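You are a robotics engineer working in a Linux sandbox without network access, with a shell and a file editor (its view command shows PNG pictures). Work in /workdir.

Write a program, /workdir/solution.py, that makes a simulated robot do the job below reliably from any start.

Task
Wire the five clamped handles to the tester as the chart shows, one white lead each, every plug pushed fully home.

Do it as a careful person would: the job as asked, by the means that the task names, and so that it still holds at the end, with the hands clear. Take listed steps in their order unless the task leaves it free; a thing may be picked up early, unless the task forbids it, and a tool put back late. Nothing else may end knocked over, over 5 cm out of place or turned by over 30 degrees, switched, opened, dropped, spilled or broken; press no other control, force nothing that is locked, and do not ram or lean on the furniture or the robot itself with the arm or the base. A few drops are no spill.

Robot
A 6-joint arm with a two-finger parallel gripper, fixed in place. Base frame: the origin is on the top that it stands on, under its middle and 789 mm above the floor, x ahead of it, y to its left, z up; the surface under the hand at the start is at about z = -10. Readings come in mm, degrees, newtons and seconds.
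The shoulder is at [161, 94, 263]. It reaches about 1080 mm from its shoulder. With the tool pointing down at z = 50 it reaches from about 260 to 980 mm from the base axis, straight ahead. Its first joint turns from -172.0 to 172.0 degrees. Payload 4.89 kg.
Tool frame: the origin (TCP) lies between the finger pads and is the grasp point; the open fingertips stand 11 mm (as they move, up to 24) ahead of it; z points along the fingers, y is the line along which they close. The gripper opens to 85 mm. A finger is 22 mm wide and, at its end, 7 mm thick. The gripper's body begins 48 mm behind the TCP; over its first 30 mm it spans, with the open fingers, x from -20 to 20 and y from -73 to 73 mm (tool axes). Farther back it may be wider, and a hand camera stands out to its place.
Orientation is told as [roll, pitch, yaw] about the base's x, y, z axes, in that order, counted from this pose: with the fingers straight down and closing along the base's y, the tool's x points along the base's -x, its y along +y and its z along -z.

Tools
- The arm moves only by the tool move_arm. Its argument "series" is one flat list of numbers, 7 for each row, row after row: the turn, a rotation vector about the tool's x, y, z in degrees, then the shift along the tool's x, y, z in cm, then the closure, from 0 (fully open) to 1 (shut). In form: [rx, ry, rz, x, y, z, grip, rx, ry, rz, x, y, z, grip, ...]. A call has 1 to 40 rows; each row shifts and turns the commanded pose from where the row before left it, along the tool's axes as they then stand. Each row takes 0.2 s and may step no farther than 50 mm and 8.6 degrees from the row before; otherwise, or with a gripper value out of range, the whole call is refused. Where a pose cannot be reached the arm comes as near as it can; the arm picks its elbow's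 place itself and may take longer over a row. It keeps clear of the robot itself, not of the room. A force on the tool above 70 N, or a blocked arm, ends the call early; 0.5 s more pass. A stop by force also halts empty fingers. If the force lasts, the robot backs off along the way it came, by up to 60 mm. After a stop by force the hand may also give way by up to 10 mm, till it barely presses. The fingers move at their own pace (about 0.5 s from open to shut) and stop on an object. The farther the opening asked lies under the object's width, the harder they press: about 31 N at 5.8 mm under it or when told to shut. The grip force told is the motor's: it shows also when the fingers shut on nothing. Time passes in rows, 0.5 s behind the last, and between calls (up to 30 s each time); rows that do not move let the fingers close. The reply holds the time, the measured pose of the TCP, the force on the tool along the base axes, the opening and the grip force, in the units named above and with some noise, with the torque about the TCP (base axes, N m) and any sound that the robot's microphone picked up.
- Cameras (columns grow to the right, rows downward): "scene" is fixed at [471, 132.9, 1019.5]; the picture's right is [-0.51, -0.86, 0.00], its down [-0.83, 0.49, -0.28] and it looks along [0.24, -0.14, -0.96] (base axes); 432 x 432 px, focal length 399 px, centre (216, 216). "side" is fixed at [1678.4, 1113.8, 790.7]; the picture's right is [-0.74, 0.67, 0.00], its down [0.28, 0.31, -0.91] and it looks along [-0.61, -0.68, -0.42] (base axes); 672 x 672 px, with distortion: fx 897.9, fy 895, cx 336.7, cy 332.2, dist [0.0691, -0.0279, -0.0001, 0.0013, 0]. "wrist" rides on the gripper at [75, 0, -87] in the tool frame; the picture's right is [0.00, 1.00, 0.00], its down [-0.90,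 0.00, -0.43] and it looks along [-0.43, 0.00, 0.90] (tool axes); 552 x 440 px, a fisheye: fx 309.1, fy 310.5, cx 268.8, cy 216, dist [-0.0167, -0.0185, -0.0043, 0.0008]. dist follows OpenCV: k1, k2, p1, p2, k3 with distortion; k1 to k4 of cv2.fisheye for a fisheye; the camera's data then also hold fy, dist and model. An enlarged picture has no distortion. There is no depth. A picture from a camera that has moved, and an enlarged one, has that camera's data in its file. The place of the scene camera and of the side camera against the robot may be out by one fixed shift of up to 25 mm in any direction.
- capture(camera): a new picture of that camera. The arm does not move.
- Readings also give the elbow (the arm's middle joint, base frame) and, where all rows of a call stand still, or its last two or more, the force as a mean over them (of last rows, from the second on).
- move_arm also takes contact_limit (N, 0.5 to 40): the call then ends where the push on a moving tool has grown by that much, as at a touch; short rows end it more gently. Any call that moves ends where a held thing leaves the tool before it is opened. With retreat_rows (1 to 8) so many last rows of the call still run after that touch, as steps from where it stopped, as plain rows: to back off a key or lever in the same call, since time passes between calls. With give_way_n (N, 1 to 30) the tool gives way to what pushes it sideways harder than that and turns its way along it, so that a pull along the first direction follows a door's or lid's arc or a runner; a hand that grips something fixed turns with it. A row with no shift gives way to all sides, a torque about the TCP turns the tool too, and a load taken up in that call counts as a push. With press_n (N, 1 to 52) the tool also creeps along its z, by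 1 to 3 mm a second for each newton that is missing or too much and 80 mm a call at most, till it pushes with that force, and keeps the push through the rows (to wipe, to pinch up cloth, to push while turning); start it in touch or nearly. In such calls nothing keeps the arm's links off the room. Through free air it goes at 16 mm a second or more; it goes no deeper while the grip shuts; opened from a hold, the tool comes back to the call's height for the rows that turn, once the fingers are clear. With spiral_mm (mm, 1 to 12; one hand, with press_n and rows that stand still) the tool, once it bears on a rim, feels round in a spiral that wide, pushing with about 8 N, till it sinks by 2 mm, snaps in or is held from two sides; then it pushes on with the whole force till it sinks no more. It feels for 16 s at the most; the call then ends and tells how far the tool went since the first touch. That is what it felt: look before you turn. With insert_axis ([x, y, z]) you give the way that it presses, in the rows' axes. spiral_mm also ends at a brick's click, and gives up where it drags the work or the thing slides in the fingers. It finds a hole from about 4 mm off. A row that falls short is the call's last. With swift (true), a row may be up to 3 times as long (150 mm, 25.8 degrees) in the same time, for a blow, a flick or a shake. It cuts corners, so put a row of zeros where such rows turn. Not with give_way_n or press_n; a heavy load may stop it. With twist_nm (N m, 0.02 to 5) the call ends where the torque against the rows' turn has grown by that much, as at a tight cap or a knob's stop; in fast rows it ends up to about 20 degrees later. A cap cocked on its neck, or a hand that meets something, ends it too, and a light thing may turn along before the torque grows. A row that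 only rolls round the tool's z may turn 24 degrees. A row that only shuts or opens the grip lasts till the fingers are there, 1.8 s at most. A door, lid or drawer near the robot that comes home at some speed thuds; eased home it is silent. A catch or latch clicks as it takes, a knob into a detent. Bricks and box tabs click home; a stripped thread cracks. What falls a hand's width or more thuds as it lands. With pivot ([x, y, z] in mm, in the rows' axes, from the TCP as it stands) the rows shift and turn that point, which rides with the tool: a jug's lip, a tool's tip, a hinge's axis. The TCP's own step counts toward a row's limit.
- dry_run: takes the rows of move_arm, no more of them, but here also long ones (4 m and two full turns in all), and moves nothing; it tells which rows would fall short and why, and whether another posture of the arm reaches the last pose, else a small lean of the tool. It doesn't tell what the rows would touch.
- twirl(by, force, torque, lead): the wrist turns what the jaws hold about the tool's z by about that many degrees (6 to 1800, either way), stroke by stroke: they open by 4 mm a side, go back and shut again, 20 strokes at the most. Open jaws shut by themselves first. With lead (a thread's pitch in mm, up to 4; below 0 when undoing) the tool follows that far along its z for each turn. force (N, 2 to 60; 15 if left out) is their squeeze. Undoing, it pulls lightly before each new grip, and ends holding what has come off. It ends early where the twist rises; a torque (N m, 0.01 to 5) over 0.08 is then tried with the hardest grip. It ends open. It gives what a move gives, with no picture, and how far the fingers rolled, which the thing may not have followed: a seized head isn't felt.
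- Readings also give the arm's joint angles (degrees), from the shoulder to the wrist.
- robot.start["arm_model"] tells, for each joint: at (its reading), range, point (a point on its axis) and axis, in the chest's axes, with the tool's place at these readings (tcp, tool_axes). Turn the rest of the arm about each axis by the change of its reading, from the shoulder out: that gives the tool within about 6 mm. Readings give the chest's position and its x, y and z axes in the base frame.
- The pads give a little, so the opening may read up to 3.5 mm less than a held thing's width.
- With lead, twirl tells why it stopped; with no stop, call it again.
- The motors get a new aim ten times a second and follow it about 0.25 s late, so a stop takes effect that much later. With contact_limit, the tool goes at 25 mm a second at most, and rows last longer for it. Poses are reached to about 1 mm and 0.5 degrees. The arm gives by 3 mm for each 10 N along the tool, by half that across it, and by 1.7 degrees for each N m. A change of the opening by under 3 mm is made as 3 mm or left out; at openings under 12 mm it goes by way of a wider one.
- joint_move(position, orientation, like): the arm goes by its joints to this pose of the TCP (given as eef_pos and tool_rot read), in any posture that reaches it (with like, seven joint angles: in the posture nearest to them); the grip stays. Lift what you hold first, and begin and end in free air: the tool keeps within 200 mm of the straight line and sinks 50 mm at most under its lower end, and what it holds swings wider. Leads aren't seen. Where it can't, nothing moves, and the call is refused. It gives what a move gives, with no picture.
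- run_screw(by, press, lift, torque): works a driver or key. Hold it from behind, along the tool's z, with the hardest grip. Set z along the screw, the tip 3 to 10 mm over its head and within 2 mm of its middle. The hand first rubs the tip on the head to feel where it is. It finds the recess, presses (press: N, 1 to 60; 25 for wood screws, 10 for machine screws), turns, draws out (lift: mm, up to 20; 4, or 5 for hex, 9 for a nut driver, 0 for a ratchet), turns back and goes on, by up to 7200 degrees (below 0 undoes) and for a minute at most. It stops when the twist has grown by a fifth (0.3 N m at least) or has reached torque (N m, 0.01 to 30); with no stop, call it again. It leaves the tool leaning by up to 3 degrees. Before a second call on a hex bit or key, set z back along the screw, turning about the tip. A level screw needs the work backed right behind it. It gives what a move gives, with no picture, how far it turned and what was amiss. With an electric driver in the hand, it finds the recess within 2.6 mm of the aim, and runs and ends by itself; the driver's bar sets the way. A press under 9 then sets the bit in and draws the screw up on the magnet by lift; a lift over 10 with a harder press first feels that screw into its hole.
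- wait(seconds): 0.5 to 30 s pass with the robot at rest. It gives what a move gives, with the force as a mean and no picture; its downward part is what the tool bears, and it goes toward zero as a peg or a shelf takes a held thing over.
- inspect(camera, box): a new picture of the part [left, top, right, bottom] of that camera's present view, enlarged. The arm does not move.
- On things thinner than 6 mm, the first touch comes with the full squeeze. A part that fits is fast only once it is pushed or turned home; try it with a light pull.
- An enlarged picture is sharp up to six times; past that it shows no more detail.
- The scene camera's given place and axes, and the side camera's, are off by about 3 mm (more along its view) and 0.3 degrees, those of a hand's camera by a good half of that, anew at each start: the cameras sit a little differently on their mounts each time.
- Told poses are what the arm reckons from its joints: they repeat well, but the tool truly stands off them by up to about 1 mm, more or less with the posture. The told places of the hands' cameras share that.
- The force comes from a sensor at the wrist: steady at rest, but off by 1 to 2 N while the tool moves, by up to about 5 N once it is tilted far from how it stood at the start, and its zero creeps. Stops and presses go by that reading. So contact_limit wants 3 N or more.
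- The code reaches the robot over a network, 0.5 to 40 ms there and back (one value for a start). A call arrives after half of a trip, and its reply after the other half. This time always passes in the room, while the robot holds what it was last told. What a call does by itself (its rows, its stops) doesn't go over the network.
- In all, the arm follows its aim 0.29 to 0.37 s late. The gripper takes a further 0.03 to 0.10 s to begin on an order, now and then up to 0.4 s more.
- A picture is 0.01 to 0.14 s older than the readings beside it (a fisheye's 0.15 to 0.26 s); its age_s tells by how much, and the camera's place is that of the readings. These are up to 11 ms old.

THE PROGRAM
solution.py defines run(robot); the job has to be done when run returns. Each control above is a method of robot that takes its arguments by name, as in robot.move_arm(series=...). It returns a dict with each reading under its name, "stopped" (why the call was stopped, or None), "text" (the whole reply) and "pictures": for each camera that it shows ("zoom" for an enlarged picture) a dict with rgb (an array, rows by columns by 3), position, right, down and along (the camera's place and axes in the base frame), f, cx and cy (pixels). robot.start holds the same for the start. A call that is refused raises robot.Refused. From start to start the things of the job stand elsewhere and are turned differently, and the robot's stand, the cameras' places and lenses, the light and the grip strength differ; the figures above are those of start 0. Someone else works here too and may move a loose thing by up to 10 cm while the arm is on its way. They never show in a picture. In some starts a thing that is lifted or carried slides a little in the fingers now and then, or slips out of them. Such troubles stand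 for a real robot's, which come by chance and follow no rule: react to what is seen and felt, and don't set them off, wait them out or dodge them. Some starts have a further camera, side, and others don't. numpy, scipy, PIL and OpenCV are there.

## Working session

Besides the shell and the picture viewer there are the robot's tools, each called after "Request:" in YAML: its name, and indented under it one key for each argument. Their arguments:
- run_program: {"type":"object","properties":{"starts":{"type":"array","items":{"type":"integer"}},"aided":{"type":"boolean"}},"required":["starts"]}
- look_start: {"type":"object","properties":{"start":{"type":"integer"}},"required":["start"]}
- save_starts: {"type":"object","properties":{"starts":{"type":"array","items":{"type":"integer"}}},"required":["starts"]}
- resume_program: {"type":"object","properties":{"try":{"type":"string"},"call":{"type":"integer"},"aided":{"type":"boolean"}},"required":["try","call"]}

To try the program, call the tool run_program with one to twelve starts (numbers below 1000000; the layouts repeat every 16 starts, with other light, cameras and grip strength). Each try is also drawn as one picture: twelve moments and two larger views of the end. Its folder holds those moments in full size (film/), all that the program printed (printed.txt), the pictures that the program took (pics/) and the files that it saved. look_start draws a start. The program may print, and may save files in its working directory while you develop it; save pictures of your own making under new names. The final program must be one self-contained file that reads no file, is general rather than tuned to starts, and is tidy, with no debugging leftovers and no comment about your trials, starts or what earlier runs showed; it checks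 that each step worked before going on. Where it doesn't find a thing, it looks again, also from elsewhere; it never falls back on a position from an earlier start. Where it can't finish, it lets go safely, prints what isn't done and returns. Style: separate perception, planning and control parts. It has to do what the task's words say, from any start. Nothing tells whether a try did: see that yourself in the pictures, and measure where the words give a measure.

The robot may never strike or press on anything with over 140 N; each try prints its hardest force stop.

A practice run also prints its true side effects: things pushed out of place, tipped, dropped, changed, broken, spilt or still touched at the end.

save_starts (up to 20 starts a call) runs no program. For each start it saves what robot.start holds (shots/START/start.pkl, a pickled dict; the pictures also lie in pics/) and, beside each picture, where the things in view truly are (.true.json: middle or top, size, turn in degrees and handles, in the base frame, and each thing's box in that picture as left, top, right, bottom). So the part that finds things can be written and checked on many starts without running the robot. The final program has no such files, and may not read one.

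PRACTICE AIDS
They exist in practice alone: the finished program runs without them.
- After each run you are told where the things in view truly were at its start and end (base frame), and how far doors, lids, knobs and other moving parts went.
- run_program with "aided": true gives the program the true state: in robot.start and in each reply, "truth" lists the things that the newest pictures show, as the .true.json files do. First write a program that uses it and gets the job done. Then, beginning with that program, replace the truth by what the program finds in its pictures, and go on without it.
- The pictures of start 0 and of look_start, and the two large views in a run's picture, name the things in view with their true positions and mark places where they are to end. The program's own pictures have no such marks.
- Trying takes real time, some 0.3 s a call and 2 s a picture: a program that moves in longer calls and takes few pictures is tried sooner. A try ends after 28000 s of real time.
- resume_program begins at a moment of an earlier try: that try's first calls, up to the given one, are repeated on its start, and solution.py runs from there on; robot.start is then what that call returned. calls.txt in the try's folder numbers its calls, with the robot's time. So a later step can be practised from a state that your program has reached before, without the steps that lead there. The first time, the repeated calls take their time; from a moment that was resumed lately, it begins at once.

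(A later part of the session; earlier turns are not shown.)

```bash
cd /workdir && ls runs | tail -8 && grep -H "INJECT\|SETBACK\|leant\|pop\|thud\|passed its limit" runs/034_*/log.txt | cut -c1-260
```

```text
033_start74
033_start75
033_start76
033_start77
034_start1001
034_start20003
034_start300005
034_start74
runs/034_start1001/log.txt:INJECT connect_handle 0.18 @83 [-70.9 101.  110.7]
runs/034_start1001/log.txt:      #84 t152.1 r276 n4  [-71.3 100.8 110.4] F [0.3 0.2 0.7] g 29.6 J6 -3.2 heard: thud
runs/034_start1001/log.txt: !!SETBACK connect_handle @85 the lead slipped in the fingers
runs/034_start1001/log.txt:INJECT connect_port 0.39 @176 [ 17.2  62.  204.3]
runs/034_start1001/log.txt: !!SETBACK connect_port @178 the lead slipped in the fingers
runs/034_start1001/log.txt:INJECT connect_handle 0.49 @295 [-41.1  78.3 241.9]
runs/034_start1001/log.txt: !!SETBACK connect_handle @297 the lead slipped in the fingers
runs/034_start1001/log.txt:      #310 t626.0 r1112 n3  [ 3.8 20.1 88.8] F [-1.4 -0.3  1.2] g 11.9 J6 115.1 heard: pop
runs/034_start1001/log.txt:INJECT lay 0.81 @372 [-195.7   67.3  358.5]
runs/034_start1001/log.txt:      #373 t772.5 r1369 n4  [-196.6   67.7  358.4] F [-0.2 -0.3 -0.1] g 29.6 J6 -142.2 heard: thud
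runs/034_start1001/log.txt:  !!SETBACK lay_out @374 the lead slipped in the fingers
runs/034_start1001/log.txt:INJECT aloft 0.72 @478 [209.8 104.7 313.5]
runs/034_start1001/log.txt:  !!SETBACK lay_out @480 the lead slipped in the fingers
runs/034_start1001/log.txt:  !!SETBACK pick @498 a plug does not lie where it was expected
runs/034_start1001/log.txt:  !!SETBACK lay_out @524 the arm stopped: stopped in row 14: the force on the tool changed by as much as was asked; the commanded pose now lies on the row's line, as far along as the tool got
runs/034_start1001/log.txt:  !!SETBACK lay_out @554 the arm stopped: stopped in row 15: the force on the tool changed by as much as was asked; the commanded pose now lies on the row's line, as far along as the tool got
runs/034_start1001/log.txt:  !!SETBACK lay_out @584 the arm stopped: stopped in row 15: the force on the tool changed by as much as was asked; the commanded pose now lies on the row's line, as far along as the tool got
runs/034_start20003/log.txt:INJECT connect_handle 0.41 @67 [ 35.5 102.2 182.4]
runs/034_start20003/log.txt:      #68 t117.5 r206 n4  [ 35.6 102.2 182.4] F [-2.4 -1.1 -0.2] g 29.7 J6 -52.9 heard: thud
runs/034_start20003/log.txt: !!SETBACK connect_handle @69 the lead slipped in the fingers
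runs/034_start20003/log.txt:INJECT aloft 0.31 @138 [-257.8  106.3  130.9]
runs/034_start20003/log.txt:      #139 t264.1 r450 n4  [-258.   106.3  130.7] F [-0.4 -0.1  0.3] g 29.7 J6 42.3 heard: thud
runs/034_start20003/log.txt:  !!SETBACK lay_out @140 the lead slipped in the fingers
runs/034_start20003/log.txt:INJECT connect_port 0.50 @255 [-43.1  40.2 181.6]
runs/034_start20003/log.txt: !!SETBACK connect_port @257 the lead slipped in the fingers
runs/034_start20003/log.txt:INJECT lay 0.28 @350 [ 42.8  80.5 454.1]
runs/034_start20003/log.txt:      #351 t722.4 r1291 n4  [ 42.8  80.5 454. ] F [ 0.7 -0.3  1.3] g 30.4 J6 -11.6 heard: thud
runs/034_start20003/log.txt:  !!SETBACK lay_out @352 the lead slipped in the fingers
runs/034_start20003/log.txt:INJECT connect_handle 0.22 @523 [-224.2   93.   125.1]
runs/034_start20003/log.txt:      #524 t1068.1 r1826 n4  [-224.1   93.   125. ] F [-1.  -0.5  1. ] g 29.7 J6 -27.2 heard: thud
runs/034_start20003/log.txt: !!SETBACK connect_handle @525 the lead slipped in the fingers
runs/034_start300005/log.txt:INJECT lay 0.71 @29 [-45.1 147.3 315.2]
runs/034_start300005/log.txt:      #30 t51.1 r68 n4  [-45.2 147.4 315.2] F [ 0.  -0.4 -0.5] g 29.6 J6 136.9 heard: thud
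runs/034_start300005/log.txt:  !!SETBACK lay_out @31 the lead slipped in the fingers
runs/034_start300005/log.txt:      #85 t151.1 r248 n2  [125.2  17.1  87.4] F [ 0.6 -1.1 -0.5] g 11.8 J6 110.6 heard: pop
runs/034_start300005/log.txt:      #123 t228.3 r401 n3  [123.8  17.8  85.5] F [-0.8 -1.4  3.2] g 11.8 J6 110.5 heard: pop
runs/034_start300005/log.txt:      #163 t312.7 r566 n3  [125.2  17.7  89.4] F [ 0.3 -0.8 -0.5] g 11.8 J6 110.6 heard: pop
runs/034_start300005/log.txt:      #198 t394.3 r729 n3  [125.3  18.3  88.8] F [ 0.6 -0.7 -0.6] g 11.8 J6 110.7 heard: pop
runs/034_start300005/log.txt:      #236 t474.1 r876 n3  [125.2  19.2  89. ] F [ 0.3 -1.4 -0.3] g 11.8 J6 110.7 heard: pop
runs/034_start300005/log.txt: !!SETBACK connect_handle @279 the arm stopped: stopped in row 14: the force on the tool changed by as much as was asked; the commanded pose now lies on the row's line, as far along as the tool got
runs/034_start300005/log.txt:      #290 t589.7 r1081 n3  [124.   19.1  87.4] F [ 0.3 -1.  -0.3] g 11.8 J6 110.3 heard: pop
runs/034_start300005/log.txt:INJECT connect_handle 0.72 @415 [-11.1 -36.3 347.1]
runs/034_start300005/log.txt:      #416 t871.0 r1568 n4  [-11.1 -36.  348. ] F [-0.  -0.8 -0.7] g 29.6 J6 -119.3 heard: thud
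runs/034_start300005/log.txt: !!SETBACK connect_handle @417 the lead slipped in the fingers
runs/034_start300005/log.txt:      #431 t903.5 r1602 n3  [62.5 11.2 90.3] F [ 0.9 -1.3 -1. ] g 11.8 J6 105.2 heard: pop
runs/034_start300005/log.txt:INJECT connect_handle 0.85 @564 [102.  -89.2 320.5]
runs/034_start300005/log.txt: !!SETBACK connect_handle @566 the lead slipped in the fingers
runs/034_start300005/log.txt:      #586 t1229.1 r2103 n3  [ 3.5 12.9 90. ] F [ 1.4 -0.9 -0.9] g 11.8 J6 104.0 heard: pop
runs/034_start300005/log.txt:INJECT connect_port 0.31 @686 [-105.1   72.   215. ]
runs/034_start300005/log.txt:      #687 t1460.7 r2519 n4  [-105.    72.4  215. ] F [ 1.4 -0.4  0.3] g 29.6 J6 87.3 heard: thud
runs/034_start300005/log.txt:      #688 t1463.9 r2522 n12  [-56.9  18.6  99.8] F [ 1.5 -0.8 -0.1] g 0.0 J6 103.6 heard: thud, thud
runs/034_start300005/log.txt: !!SETBACK connect_port @688 the lead slipped in the fingers
runs/034_start300005/log.txt: !!SETBACK pick_loose_lead @800 no loose lead within reach was found
runs/034_start300005/log.txt: !!SETBACK pick_loose_lead @816 no loose lead within reach was found
runs/034_start300005/log.txt: !!SETBACK pick_loose_lead @832 no loose lead within reach was found
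runs/034_start300005/log.txt: !!SETBACK pick_loose_lead @848 no loose lead within reach was found
runs/034_start300005/log.txt: !!SETBACK pick_loose_lead @864 no loose lead within reach was found
runs/034_start300005/log.txt: !!SETBACK pick_loose_lead @880 no loose lead within reach was found
runs/034_start300005/log.txt: !!SETBACK pick_loose_lead @896 no loose lead within reach was found
runs/034_start300005/log.txt: !!SETBACK pick_loose_lead @912 no loose lead within reach was found
runs/034_start300005/log.txt: !!SETBACK pick_loose_lead @929 no loose lead within reach was found
runs/034_start300005/log.txt: !!SETBACK pick_loose_lead @945 no loose lead within reach was found
runs/034_start300005/log.txt: !!SETBACK pick_loose_lead @961 no loose lead within reach was found
runs/034_start300005/log.txt: !!SETBACK pick_loose_lead @977 no loose lead within reach was found
runs/034_start300005/log.txt:!!SETBACK wire @981 a lead could not be wired in spite of several attempts
runs/034_start74/log.txt:INJECT connect_handle 0.51 @85 [ 69.1  77.2 232.7]
runs/034_start74/log.txt:      #86 t142.3 r250 n4  [ 69.1  77.2 232.6] F [1.3 0.4 1.4] g 29.5 J6 -82.0 heard: thud
runs/034_start74/log.txt: !!SETBACK connect_handle @87 the lead slipped in the fingers
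runs/034_start74/log.txt:INJECT aloft 0.51 @168 [-238.4  109.3  232. ]
runs/034_start74/log.txt:      #169 t306.2 r510 n4  [-238.4  109.3  231.9] F [-0.2 -0.2 -0.7] g 29.5 J6 129.9 heard: thud
runs/034_start74/log.txt:  !!SETBACK lay_out @170 the lead slipped in the fingers
runs/034_start74/log.txt:INJECT connect_port 0.30 @340 [-44.7  71.  214.4]
runs/034_start74/log.txt:      #341 t604.2 r1040 n4  [-44.7  71.1 214.6] F [ 0.2  0.4 -0.4] g 29.5 J6 88.7 heard: thud
runs/034_start74/log.txt: !!SETBACK connect_port @342 the lead slipped in the fingers
runs/034_start74/log.txt:      #365 t659.3 r1136 n27  [-25.1 132.9 198.6] F [ 0.1 -0.4 -0.4] g 12.0 J6 105.8 heard: thud
runs/034_start74/log.txt:INJECT connect_handle 0.82 @509 [-100.   -95.   322.5]
runs/034_start74/log.txt:      #510 t933.8 r1583 n4  [-100.   -95.   322.5] F [-2.1  0.9 -3.7] g 29.5 J6 -153.2 heard: thud
runs/034_start74/log.txt: !!SETBACK connect_handle @511 the lead slipped in the fingers
runs/034_start74/log.txt:      #528 t963.4 r1611 n10  [-183.2   -4.2   54.3] F [-2.8  0.6 -0.8] g 12.0 J6 -41.0 stopped in row 5: the force on the tool passed its limit at 93 N (the readings are from after the stop)
runs/034_start74/log.txt:   !!SETBACK put_down @528 the arm stopped: stopped in row 5: the force on the tool passed its limit at 93 N (the readings are from after the stop); the commanded pose is now the measured one
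runs/034_start74/log.txt:Trying again: the arm stopped: stopped in row 5: the force on the tool passed its limit at 93 N (the readings are from after the stop); the commanded pose is now the measured one.
runs/034_start74/log.txt: !!SETBACK connect_handle @546 the arm stopped: stopped in row 7: the force on the tool changed by as much as was asked; the commanded pose now lies on the row's line, as far along as the tool got
runs/034_start74/log.txt:      #558 t1011.6 r1674 n3  [-54.1  24.9  87.1] F [2.7 1.2 3.1] g 12.0 J6 113.7 heard: pop
runs/034_start74/log.txt:    !!SETBACK close_on @641 the fingers did not close on the lead alone
runs/034_start74/log.txt:  !!SETBACK plug_in @719 the plug did not snap home
runs/034_start74/log.txt:INJECT lay 0.43 @785 [-85.7  72.8 449.8]
runs/034_start74/log.txt:      #786 t1394.0 r2261 n4  [-85.6  72.8 449.8] F [ 0.4 -1.3 -1.1] g 29.5 J6 -57.6 heard: thud
runs/034_start74/log.txt:  !!SETBACK lay_out @787 the lead slipped in the fingers
```

```bash
cd /workdir && wc -l dev/p*.py && cat dev/x2.py && cat dev/c.sh
```

```text
  122 dev/p0_head.py
  153 dev/p1_view.py
  115 dev/p2_rig.py
  227 dev/p3_top.py
   92 dev/p4_kin.py
  148 dev/p5_plan.py
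  299 dev/p5b_grasp.py
  194 dev/p6_ctl.py
  402 dev/p7_job.py
   19 dev/probe.py
 1771 total


# ---- development only: lose the lead once per port at some stage
_carry = Arm.carry
INJ = {'done': set(), 'rng': None, 'plan': None}
def carry(self, rows, still=0, **options):
    fr = sys._getframe(1); stage = fr.f_code.co_name
    if stage == 'lay_out': stage = 'lay' if still else 'aloft'
    if INJ['rng'] is None:
        INJ['rng'] = np.random.default_rng(int(np.array(Spy.me.start['pictures']['wrist']['rgb']).sum()))
        INJ['plan'] = list(INJ['rng'].permutation(['connect_port', 'connect_handle', 'connect_handle', 'aloft', 'lay']))
    k = len(Spy.job.space.plugs) // 2
    if rows and k not in INJ['done'] and INJ['plan'][k] == stage:
        INJ['done'].add(k); share = INJ['rng'].uniform(0.15, 0.95); n = max(1, int(share * len(rows)))
        self.travel(rows[:n], **options)
        print('INJECT', stage, '%.2f' % share, '@%d' % Spy.me.n, Spy.job.bench.local(self.pose.p))
        self.robot.move_arm(series=[0] * 6 + [0.65] + ([0] * 6 + [0.65]) * 3)
        rows = rows[n - 1:]
    return _carry(self, rows, still, **options)
Arm.carry = carry
#!/bin/bash
# c.sh RUN START FROM TO : log lines between two call numbers
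awk -v a=$3 -v b=$4 '{ if (match($0,/[#@][0-9]+/)) n=substr($0,RSTART+1,RLENGTH-1)+0; if (n>=a && n<=b) print }' /workdir/runs/$1_start$2/log.txt | grep -v '^ *\[' | sed 's/^ *//; s/ r[0-9]* / /; s/  */ /g' | cut -c1-${W:-170} | head -${N:-60}
```

```bash
cd /workdir && N=60 W=200 dev/c.sh 034 74 509 548; echo; N=40 W=200 dev/c.sh 034 300005 70 90
```

```text
#509 t932.2 n27 10.0 [-100. -95. 322.5] F [-2.3 0.9 -4.1] g 12.0 J6 -153.2
INJECT connect_handle 0.82 @509 [-100. -95. 322.5]
#510 t933.8 n4 [-100. -95. 322.5] F [-2.1 0.9 -3.7] g 29.5 J6 -153.2 heard: thud
#511 t940.7 n9 10.0 [-112.7 -119. 231.4] F [-3. 0.8 -5.1] g 0.0 J6 -162.5
!!SETBACK connect_handle @511 the lead slipped in the fingers
Trying again: the lead slipped in the fingers.
#514 t941.8 n1 [-112.7 -119.1 231.3] F [-2.6 0.5 -4.8] g 26.0 J6 -162.5
#515 t943.0 n3 [-106.6 -135.9 262.7] F [-2.1 0.5 -4.8] g 26.0 J6 -163.0
><let_go @515 None 
#516 t949.5 n28 [-248.3 -14.7 311. ] F [-0.4 -0.5 -1. ] g 26.0 J6 53.4
<look_over @518 (P(-178,-22 h173 c3)) 
<find_free_end @518 P(-178,-22 h173 c3) 
>connect_handle @518
#519 t953.6 n13 [-181.1 -21.2 55.7] F [-0.3 -1. -0.4] g 26.0 J6 -24.2
<nose_up @521 0.85 TRUE [1. 0.2 0.9] tilt 90 
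#522 t955.2 n3 [-179.6 -22. 43. ] F [ 0.2 -0.9 -0.4] g 26.0 J6 -24.2
#523 t956.1 n1 [-178.9 -22.4 41.2] F [-0.3 -0.7 0.4] g 26.0 J6 -24.2
#524 t959.0 n14 4.0 [-179. -22.4 27.1] F [-0.1 -1.5 0.1] g 26.0 J6 -24.2 stopped in row 12: touch
#525 t959.9 n1 [-179.7 -22. 27.7] F [ 0. -0.6 -0.9] g 26.0 J6 -24.7
#526 t960.9 n1 [-179.7 -22. 27.7] F [ 0.1 -0.6 -0.4] g 12.0 J6 -24.7
<close_on @526 move(-177,-22 h173 z[ 0.3 -0. -1. ] w12 o26 c1 cost0.4) Pose([ 2.8 0. 21.5] 105.7) 
#527 t962.0 n2 [-180.8 -21.6 52.1] F [ 0. -1.5 -0.9] g 12.0 J6 -24.7
><pick @527 None 
#528 t963.4 n10 [-183.2 -4.2 54.3] F [-2.8 0.6 -0.8] g 12.0 J6 -41.0 stopped in row 5: the force on the tool passed its limit at 93 N (the readings are from after the stop)
!!SETBACK put_down @528 the arm stopped: stopped in row 5: the force on the tool passed its limit at 93 N (the readings are from after the stop); the commanded pose is now the measured one
Trying again: the arm stopped: stopped in row 5: the force on the tool passed its limit at 93 N (the readings are from after the stop); the commanded pose is now the measured one.
#531 t965.0 n5 [-180.3 -22.3 41.9] F [-7.9 0.3 3.7] g 12.0 J6 -24.1
#532 t967.5 n1 [-182.8 -21.2 42.8] F [-0.4 -1. 0. ] g 44.5 J6 -24.3
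#533 t968.8 n3 [-184.7 -21.9 80.3] F [-0.7 -1.4 -0.2] g 44.5 J6 -24.6
><let_go @533 None 
#534 t972.3 n13 [-249.5 -14.9 311.1] F [ 0.1 -0.1 -1.1] g 26.5 J6 53.2
<look_over @536 (P(-191,-15 h-170 c15)) 
<find_free_end @536 P(-191,-15 h-170 c15) 
>connect_handle @536
#537 t976.7 n15 [-191.6 -15.5 53.5] F [ 0. -0.2 -0.4] g 26.5 J6 -37.5
<nose_up @539 -17.40 TRUE [ 2.7 -0.6 3.9] tilt 73 
#540 t978.5 n5 [-184.2 -9.9 45.8] F [0.4 0.7 0.1] g 26.5 J6 -29.3
#541 t979.3 n1 [-184.1 -9.9 42.6] F [0.6 0.2 0.7] g 26.5 J6 -29.0
#542 t982.2 n14 4.0 [-183.7 -10.2 28.6] F [1. 1.1 1.1] g 26.5 J6 -29.0 stopped in row 12: touch
#543 t983.0 n1 [-184. -10.2 29.8] F [0.4 0.9 0. ] g 26.5 J6 -29.3
#544 t984.1 n1 [-184. -10.2 29.7] F [0.4 1. 0.3] g 12.0 J6 -29.3
<close_on @544 SLANT(-192,-15 h-167 z[-0.2 -0.2 -1. ] w12 o26 c1 cost5.5) Pose([ 3. -0. 21.7] 57.7) 
#545 t985.1 n2 [-184.2 -9.9 53.5] F [0.3 0.7 0.1] g 12.0 J6 -29.3
><pick @545 None 
><regrip @545 None 
#546 t991.6 n28 10.0 [-140.6 57.5 161.4] F [ 1.1 -2.5 0.6] g 12.0 J6 -58.2 stopped in row 7: touch
!!SETBACK connect_handle @546 the arm stopped: stopped in row 7: the force on the tool changed by as much as was asked; the commanded pose now lies on the row's line, as far along as the tool got
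Trying again: the arm stopped: stopped in row 7: the force on the tool changed by as much as was asked; the commanded pose now lies on the row's line, as far along as the tool got.

#70 t133.7 n2 [122.9 15.2 77.4] F [ 0.7 0.9 20.4] g 11.8 J6 109.7
#71 t134.9 n3 [123.2 15. 77.5] F [ 3. -0.8 3.2] g 11.8 J6 110.1
<push_home @71 seated 1 tip [ 7.5 0.7 -1.7] 
#72 t136.3 n1 [123.1 15.1 77.4] F [ 0.5 -1.1 -0.9] g 26.3 J6 110.2
#73 t137.8 n4 [134.1 78.2 107.9] F [ 0.9 -0.9 -0.3] g 26.3 J6 117.3
><plug_in @73 (Pose([796.1 -80.8 68. ] 143.6) Pose([ 1.4 0. 21.8] 54.0)) 
><connect_port @75 (Pose([796.1 -80.8 68. ] 143.6) Pose([ 1.4 0. 21.8] 54.0)) 
<gap_over_port @76 0.55 
<ring_width @76 23.40 
Trying again: the cord lies under the plug.
#77 t138.6 n1 [134.3 77.9 107.9] F [ 0.7 -0.9 -0.2] g 26.3 J6 117.3
#78 t139.9 n3 [138.8 97.7 138.3] F [ 0.4 -1.2 -0.5] g 26.3 J6 119.1
><let_go @78 None 
#79 t141.1 n3 [134.8 78.2 108.4] F [ 0.7 -0.3 -0.4] g 26.3 J6 116.7
#80 t145.2 n7 10.0 [123.5 15.4 77.3] F [ 0.4 -0.9 -0.2] g 26.3 J6 110.4
#81 t146.4 n1 [123.5 15.5 77.4] F [ 0.4 -0.3 0.2] g 11.8 J6 110.4
#82 t147.7 n3 [123.4 15.4 77.4] F [ 4.8 -2.5 -8. ] g 11.8 J6 110.2
#83 t148.9 n3 [123.4 15.2 78.4] F [ 3.4 -3. -12. ] g 11.8 J6 110.2
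#84 t150.1 n3 [123.6 15.2 79.8] F [ 1.5 -5.3 -12.1] g 11.8 J6 110.4
#85 t151.1 n2 [125.2 17.1 87.4] F [ 0.6 -1.1 -0.5] g 11.8 J6 110.6 heard: pop
#86 t152.1 n2 [125.2 17. 87.4] F [ 0.7 -1. -0.9] g 11.8 J6 110.6
#87 t153.1 n2 [125.1 17. 99.7] F [ 0.5 -0.8 -0.3] g 11.8 J6 110.6
><unplug @87 True 
>connect_port @87
>lay_out @87
#88 t170.2 n18 10.0 [123.5 94.7 450. ] F [ 0.1 0.1 -0.7] g 11.8 J6 92.6
#89 t175.7 n24 [ 94.7 133.8 195.3] F [ 0.1 -0.1 -0.8] g 11.8 J6 106.4
```

```bash
cd /workdir && cat dev/p7_job.py
```

```text
class Surveyor:
    """Finds the tester, the handles and the chart."""

    SOCKET_VIEWS = [((-20, -50, 480), (100, -50, 0), 0), ((0, -200, 480), (0, 40, 0), 90),
                    ((130, -50, 450), (-40, -20, 0), 135), ((0, 130, 420), (0, 0, 60), 90),
                    ((-120, 60, 450), (20, 0, 40), 65), ((-100, -170, 480), (40, 30, 0), 65),
                    ((100, 80, 430), (-20, 0, 40), 115), ((0, -50, 500), (0, 20, 0), 90)]
    CHART_VIEWS = [(-250, 140, 350), (-180, 170, 340), (-220, 100, 420)]

    def __init__(self, robot, arm, camera):
        self.robot, self.arm, self.camera = robot, arm, camera
        self.kinematics = Kinematics(robot.start)

    def survey(self):
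        """Returns the workspace, the ports from 1 to 5, and the handles that go with them."""
        found = self.measure_sockets(Workspace(self.kinematics, Bench.under(self.find_ports())))
        self.camera.correction = found.correction
        space = Workspace(self.kinematics, Bench.under(found.ports))
        order = pair_by_colour(self.read_chart(space), found.colours)
        return space, found.ports, found.handles[order]

    def find_ports(self):
        """Finds the ports roughly with the scene camera, swinging the arm out of its way."""
        self.arm.shift(UP * (400 - self.arm.aim.p[2]))
        raised, view = self.arm.aim, View(self.robot.start["pictures"]["scene"])
        for swing in (None, 0, 30, -25):
            if swing is not None:
                goal = Pose(np.zeros(3), turn(UP, swing)).carrying(raised)
                self.arm.travel(self.arm.line(goal), still=2)
                view = View(self.robot.capture(camera="scene")["pictures"]["scene"])
            row = port_row(view)
            if row is not None:
                return view.at_height(row, PORT_HEIGHT - 5)
        raise Setback("the tester was not found")

    def measure_sockets(self, space):
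        bench, spots = space.bench, []
        rig = bench.world(list(itertools.product((-175, 175), (-135, 50), (50, 150))))
        for count, (eye, target, down) in enumerate(self.SOCKET_VIEWS, 1):
            self.arm.go(space, looking(*bench.world([eye, target]), bench.R @ heading(down)))
            spots += round_spots(self.camera.view_of(rig))
            found = count >= 4 and survey_sockets(spots, bench)
            if found:
                return found
        raise Setback("the sockets were not found")

    def read_chart(self, space):
        bench, chart = space.bench, space.bench.chart()
        corners = chart.world([(x, 0, z) for x in (-140, 140) for z in (0, 260)])
        for eye in self.CHART_VIEWS:
            pose = looking(bench.world(eye), chart.world([0, 0, 40]), bench.R[:, 1])
            if space.room([pose], self.arm.gap)[0][0] > 5:
                self.arm.go(space, pose)
                colours = chart_colours(self.camera.view_of(corners), bench)
                if colours is not None:
                    return colours
        raise Setback("the chart could not be read")


class Hand:
    """Picks plugs up, puts them down, plugs them in and pulls them out."""

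    def __init__(self, arm, camera, space):
        self.arm, self.camera, self.space = arm, camera, space
        self.held = None            # the pose, in the tool, of what it last picked up
        self.slanted = False        # whether that can be plugged in as it is held

    def routes(self):
        return Routes(self.space, self.held)

    def pick(self, sighting):
        """Takes a lead. Over a plug it hovers until a close look agrees with the grasp."""
        self.arm.opening = OPENING
        grasp = best_grasp(self.space, sighting)
        for _ in range(3):
            if grasp is None:
                break
            self.arm.go(self.space, grasp.tool.shifted(30 * UP))
            if grasp.width == CORD_WIDTH:
                break
            sighting = self.camera.sight_near(self.space, sighting.plug.p, 20).recalling(sighting)
            as_planned = grasp if norm(grasp.thing.p - sighting.plug.p) < 3 else None
            grasp = best_grasp(self.space, sighting) or as_planned
            if grasp and norm(self.arm.aim.turn_to(grasp.tool)) < 25:
                break
        if grasp is None:
            raise Setback("there is no room to grasp the lead")
        self.close_on(grasp)
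        self.arm.shift(24 * UP, step=15)

    def close_on(self, grasp):
        """Feels for the top with the open fingers and shuts them just above it."""
        arm = self.arm
        arm.opening = grasp.opening
        arm.travel(self.space.sweep([arm.aim, grasp.tool.shifted(18 * UP)], 20), still=2)
        arm.travel(arm.line(grasp.tool.shifted(15 * UP)))
        for _ in range(2):
            arm.feel(grasp.tool.p - 6 * UP - arm.aim.p)
            height = (arm.pose.p - grasp.tool.p)[2]
            if height < 3:
                break
        if height > 7:
            raise Setback("the fingers came down on something")
        height = max(height + min(grasp.clearance, 1), min(height, 0) + grasp.clearance)
        arm.follow(arm.line(grasp.tool.shifted(height * UP)))
        arm.shut_on(grasp.width)
        held, flat = arm.pose.inverse().carrying(grasp.thing), np.array([1.0, 0.0, 1.0])
        self.held = Pose(held.p * flat, axes_from(held.R[:, 2] * flat, held.R[:, 0] * flat))
        self.slanted = grasp.slanted

    def put_down(self, x, berths):
        """Sets what it holds down in the lane and lets go; returns that place."""
        arm = self.arm
        arm.carry(self.routes().to_lane(arm.aim, x, berths))
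        arm.feel(-18 * UP)
        place = arm.pose.world(self.held.p)
        arm.follow([arm.pose.shifted(UP)])
        arm.set_jaws(WIDE_OPENING)
        arm.shift(70 * UP, step=25, still=2)
        return place

    def regrip(self, x, berths):
        """Puts the plug down in the lane and takes it anew until it is in the slanted grasp."""
        for attempt in range(4):
            if not self.slanted:
                place = self.put_down(x - 15 * attempt, np.roll(berths, -3 * attempt, axis=0))
                self.pick(self.camera.sight_near(self.space, place, 55))
        if not self.slanted:
            raise Setback("the plug does not stay as it is laid")

    def let_go(self):
        """Takes what it holds back to the top, and lifts the fingers clear."""
        arm, bench = self.arm, self.space.bench
        if arm.opening == 0 and arm.gap > 1.5:
            arm.follow(arm.way_back())
            x, _, height = bench.local(arm.pose.p)
            if height > 70:
                with contextlib.suppress(Setback):
                    arm.go(self.space, Pose(bench.world([min(x + 50, 140), LANE, 65]),
                                            axes_from(-UP, arm.aim.R[:, 0])))
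                    arm.feel(-38 * UP)
            arm.set_jaws(WIDE_OPENING)
        else:
            arm.set_jaws(OPENING)
        arm.follow(arm.line(arm.aim.shifted(15 * UP - 25 * arm.aim.R[:, 2]), 15))

    def plug_in(self, socket):
        """Plugs in the held plug, which hovers over the socket, and backs away from it. Returns
        the tool's pose round the seated plug and the plug's pose in the tool."""
        arm, seated = self.arm, self.arm.seated
        plug = arm.pose.carrying(self.held)
        ahead, plainness = plug_advance(self.camera.close_up(plug), plug)
        if plainness > 0.45:
            if not -3.5 < ahead < 8:
                raise Setback("the plug has slid in the fingers")
            self.held = self.held.shifted(ahead * self.held.R[:, 0])
        rest, upright = self.find_socket(socket, seated)
        self.push_home(socket, rest, upright, seated)
        if arm.seated <= seated:
            self.pull_out(rest)
            raise Setback("the plug did not snap home")
        seat = arm.pose, self.held
        arm.set_jaws(OPENING)
        arm.follow(way_out(*seat))
        return seat

    def pin_from(self, socket):
        """The way from the socket's mouth to the tip of the held plug's pin."""
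        return self.arm.pose.carrying(self.held).world([PIN_END, 0, 0]) - socket

    def find_socket(self, socket, seated):
        """Feels the pin's tip into the socket. Returns the force's reading in free air and the
        tool's axes that hold the pin upright."""
        arm = self.arm
        outward = unit(level(arm.pose.carrying(self.held).R[:, 2]))
        for miss in (0, -5, 5):
            over = Pose(socket + miss * outward + (PIN_END + 5) * UP, axes_from(outward, -UP))
            arm.settle(over.carrying(self.held.inverse()))
            hover, rest = arm.aim, arm.force
            if arm.feel(-13 * UP) and self.pin_enters(socket, rest, seated, 7.5 + abs(miss) / 2):
                return rest, hover.R
            arm.shift(UP * (hover.p - arm.aim.p)[2], step=5)
        raise Setback("the pin did not find the socket")

    def pin_enters(self, socket, rest, seated, leeway):
        """Whether the pin, which touches near the socket, sinks in within the leeway. It feels
        round lightly and is then pushed firmly, since the mouth may be tight."""
        arm, touch = self.arm, max(self.pin_from(socket)[2], -0.5)
        arm.probe(self.held.R[:, 0], rest)
        for depth in [1.9] + [2.6] * 9:
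            tip = self.pin_from(socket)
            if arm.seated > seated:
                return True
            if tip[2] < -12 or norm(level(tip)) > leeway:
                break
            if tip[2] < touch - depth:
                return True
            arm.bear(arm.aim, -UP, rest, PUSHES[0][0])
        arm.relax()
        return False

    def push_home(self, socket, rest, upright, seated):
        """Pushes the plug in, rocking it where it jams, until it snaps; then a little harder."""
        arm, pivot = self.arm, self.held.world([PIN_END - 3, 0, 0])
        side = 1 if arm.pose.carrying(self.held).local(socket)[2] > 0 else -1

        def push(force, rock):
            axes = upright @ turn(self.held.R[:, 1], side * rock) @ arm.pose.R.T @ arm.aim.R
            return arm.bear(pose_with(pivot, arm.aim.world(pivot), axes), -UP, rest, force)

        def slid():
            return self.pin_from(socket)[2] < -14

        load, rock, steps = 0, 0, list(PUSHES)
        while steps and arm.seated <= seated and not slid():
            force, rock = steps.pop(0)
            load = push(force, rock)
        for sway in (0, 2, -2, 0):
            if not slid():
                push(np.clip(load + 10, 24, HARDEST_PUSH), rock + sway)
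        arm.relax()

    def pull_out(self, rest):
        arm, height = self.arm, self.arm.pose.p[2]
        for _ in range(20):
            if arm.bear(arm.aim, UP, rest, HARDEST_PUSH) < 8 and arm.pose.p[2] > height + 9:
                break
        arm.relax()
        arm.shift(HOVER * UP, step=6)

    def unplug(self, tool, held):
        """Takes a seated plug as it was let go and pulls it out; returns whether it was there."""
        arm, rows = self.arm, way_out(tool, held)
        arm.go(self.space, rows[-1])
        arm.travel(rows[::-1] + [tool], still=2, contact_limit=HARDEST_TUG)
        rest = arm.force
        arm.set_jaws(0)
        if arm.gap < PLUG_WIDTH / 2:
            arm.set_jaws(OPENING)
            arm.travel(rows)
            return False
        self.held, self.slanted, arm.width = held, True, PLUG_WIDTH
        self.pull_out(rest)
        arm.trail = [arm.aim]
        if not arm.holds():
            arm.set_jaws(OPENING)
            raise Setback("the plug did not come out")
        return True


class Job:
    """Wires one lead after the other, and starts a step anew where it did not work."""

    ATTEMPTS = 12

    def __init__(self, arm, camera, space):
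        self.arm, self.camera, self.space, self.bench = arm, camera, space, space.bench
        self.hand = Hand(arm, camera, space)
        self.left_lying = []        # the plugs of the other loose leads
        self.tail = None            # where the present lead's tail was laid
        self.tried = []             # where leads were picked at

    def look_over(self, area, used):
        """The sightings in an area of the top, from a place unlike those used so far."""
        self.arm.opening = OPENING
        points = open_ground(self.bench, area)
        used += self.space.viewpoints(points, 400, OPENING, self.arm.aim, used)[:1]
        self.arm.go(self.space, used[-1])
        return Sighting.all_on(self.camera.map_of(self.space, area))

    def look_for_leads(self, count):
        """Looks over the whole top, and again from elsewhere while it finds too few plugs."""
        used, sightings = [], []
        for area in (FAR_HALF, NEAR_HALF, NEAR_HALF, FAR_HALF):
            sightings += [new for new in self.look_over(area, used)
                          if all(norm(new.plug.p - old.plug.p) > 9 for old in sightings)]
            if len(sightings) >= 2 * count:
                break
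        return sightings

    def is_new(self, plug):
        """Whether a plug is none of those that were left lying."""
        return plug.partner is None and all(norm(plug.p - old.p) > 12 for old in self.left_lying)

    def find_free_end(self, port):
        """The sighting of the plug whose cord runs to this port, or None."""
        def rest_of_way(plug):
            return norm(level(plug.cord[-1] - port))

        used, x = [], self.bench.local(port)[0]
        for left, right in ((-380, 100), (-380, 100), (-120, 320)):
            ends = [s for s in self.look_over(((x + left, -115), (x + right, FRONT)), used)
                    if self.is_new(s.plug) and s.plug.cord_length() + rest_of_way(s.plug) < 440]
            if ends:
                return min(ends, key=lambda s: rest_of_way(s.plug) + norm(s.plug.p - self.tail) / 2)
        return None

    def pick_loose_lead(self, count):
        """Takes one of the loose leads by an end; returns whether all of it was in sight."""
        sightings = self.look_for_leads(count)
        sighting = next_lead(self.space, sightings, self.tried)
        if sighting is None:
            raise Setback("no loose lead within reach was found")
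        plug = sighting.plug
        self.tried.append(plug.p)
        self.left_lying = other_leads(plug, [s.plug for s in sightings]) if count > 1 else []
        self.hand.pick(sighting)
        return plug.partner is not None

    def lay_out(self, x, side, free=True):
        """Lifts the held lead, with care unless it is known to be free, and lays its tail in the
        lane, again and again until it is seen there."""
        arm, routes = self.arm, self.hand.routes()
        arm.carry(routes.aloft(arm.aim), **({} if free else {"contact_limit": HARDEST_TUG}))
        aim = goal = np.array([x, LANE - 10 + 10 * side])
        for attempt in range(7):
            arm.carry(routes.lay_tail(arm.aim, *aim, side), still=3)
            arm.trail = [arm.aim]
            top = self.camera.map_of(self.space, ((x - 90, 0), (x + 160, FRONT)))
            tails = [plug.p for plug in top.plugs() if self.is_new(plug)]
            if tails:
                self.tail = min(tails, key=lambda tail: norm(self.bench.local(tail)[:2] - aim))
                short, miss = self.bench.local(self.tail)[:2] - goal
                if -30 < miss < 40 and (short < 40 or side < 0 or attempt > 2):
                    return
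            else:
                brink = self.bench.world(np.linspace((x - 80, 158, 6), (x + 150, 158, 6), 200))
                short, miss = 0, 30 if top.whiteness(brink).max() > 0.7 else -20
            aim = np.clip(aim - (0.7 * short, miss), (max(x - 80, LANE_END - 40), 55), (x, 155))
        raise Setback("the lead's tail would not lie in the lane")

    def connect_port(self, port, free):
        """Lays the held lead along the lane and plugs its head into the port."""
        arm, hand = self.arm, self.hand
        tail, head, far_tail = lane_places(self.bench, port, self.left_lying)
        if not hand.slanted:
            self.lay_out(tail, -1, free)
            hand.regrip(head, HEAD_BERTHS)
            free = True
        self.lay_out(far_tail, 1, free)
        arm.carry(hand.routes().to_port(arm.aim, port), still=2)
        return hand.plug_in(port)

    def connect_handle(self, sighting, port, handle):
        arm, hand = self.arm, self.hand
        hand.pick(sighting)
        hand.regrip(self.bench.local(port)[0] - 170, TAIL_BERTHS)
        arm.carry(hand.routes().to_handle(arm.aim, port, handle), still=2,
                  contact_limit=HARDEST_TUG)
        hand.plug_in(handle)
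        self.space.add_lead(port, handle)

    def wire(self, port, handle, count):
        """Wires one of so many loose leads. Once an end is in the port, it is unplugged and laid
        out anew if it sits badly, if its cord is caught, or if the free end cannot be had."""
        seat, tries_left = None, 0
        for attempt in range(self.ATTEMPTS):
            try:
                if not tries_left:
                    in_hand, seat = seat and self.hand.unplug(*seat), None
                    free = not in_hand and self.pick_loose_lead(count)
                    seat = self.connect_port(port, free)
                    home, clear = self.camera.judge_seat(port, seat[0].carrying(seat[1]))
                    if not home or (not clear and attempt < self.ATTEMPTS / 2):
                        raise Setback("the cord lies under the plug")
                    tries_left = 4
                sighting = self.find_free_end(port)
                if not sighting or not best_grasp(self.space, sighting):
                    tries_left = 0
                else:
                    tries_left -= 1
                    return self.connect_handle(sighting, port, handle)
            except Setback as setback:
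                print(f"Trying again: {setback}.")
                self.hand.let_go()
                if isinstance(setback, Snag):
                    tries_left = 0
        raise Setback("a lead could not be wired in spite of several attempts")

    def withdraw(self):
        """Parks the hand high over the front of the bench."""
        with contextlib.suppress(Setback):
            self.arm.go(self.space, Pose(self.bench.world([-150, 110, 400]),
                                         axes_from(-UP, -self.bench.R[:, 1])))


def run(robot):
    arm = Arm(robot)
    camera = HandCamera(robot, arm)
    job, unwired = None, [1, 2, 3, 4, 5]
    try:
        space, ports, handles = Surveyor(robot, arm, camera).survey()
        job = Job(arm, camera, space)
        for port, handle in zip(ports, handles):
            job.wire(port, handle, len(unwired))
            print(f"Port {unwired.pop(0)} is wired.")
    except Setback as setback:
        print(f"Not done: ports {unwired} are not wired, because {setback}.")
    if job:
        job.withdraw()
    if not unwired and arm.seated < 10:
        print("Not done: a plug was heard to come out again.")
```

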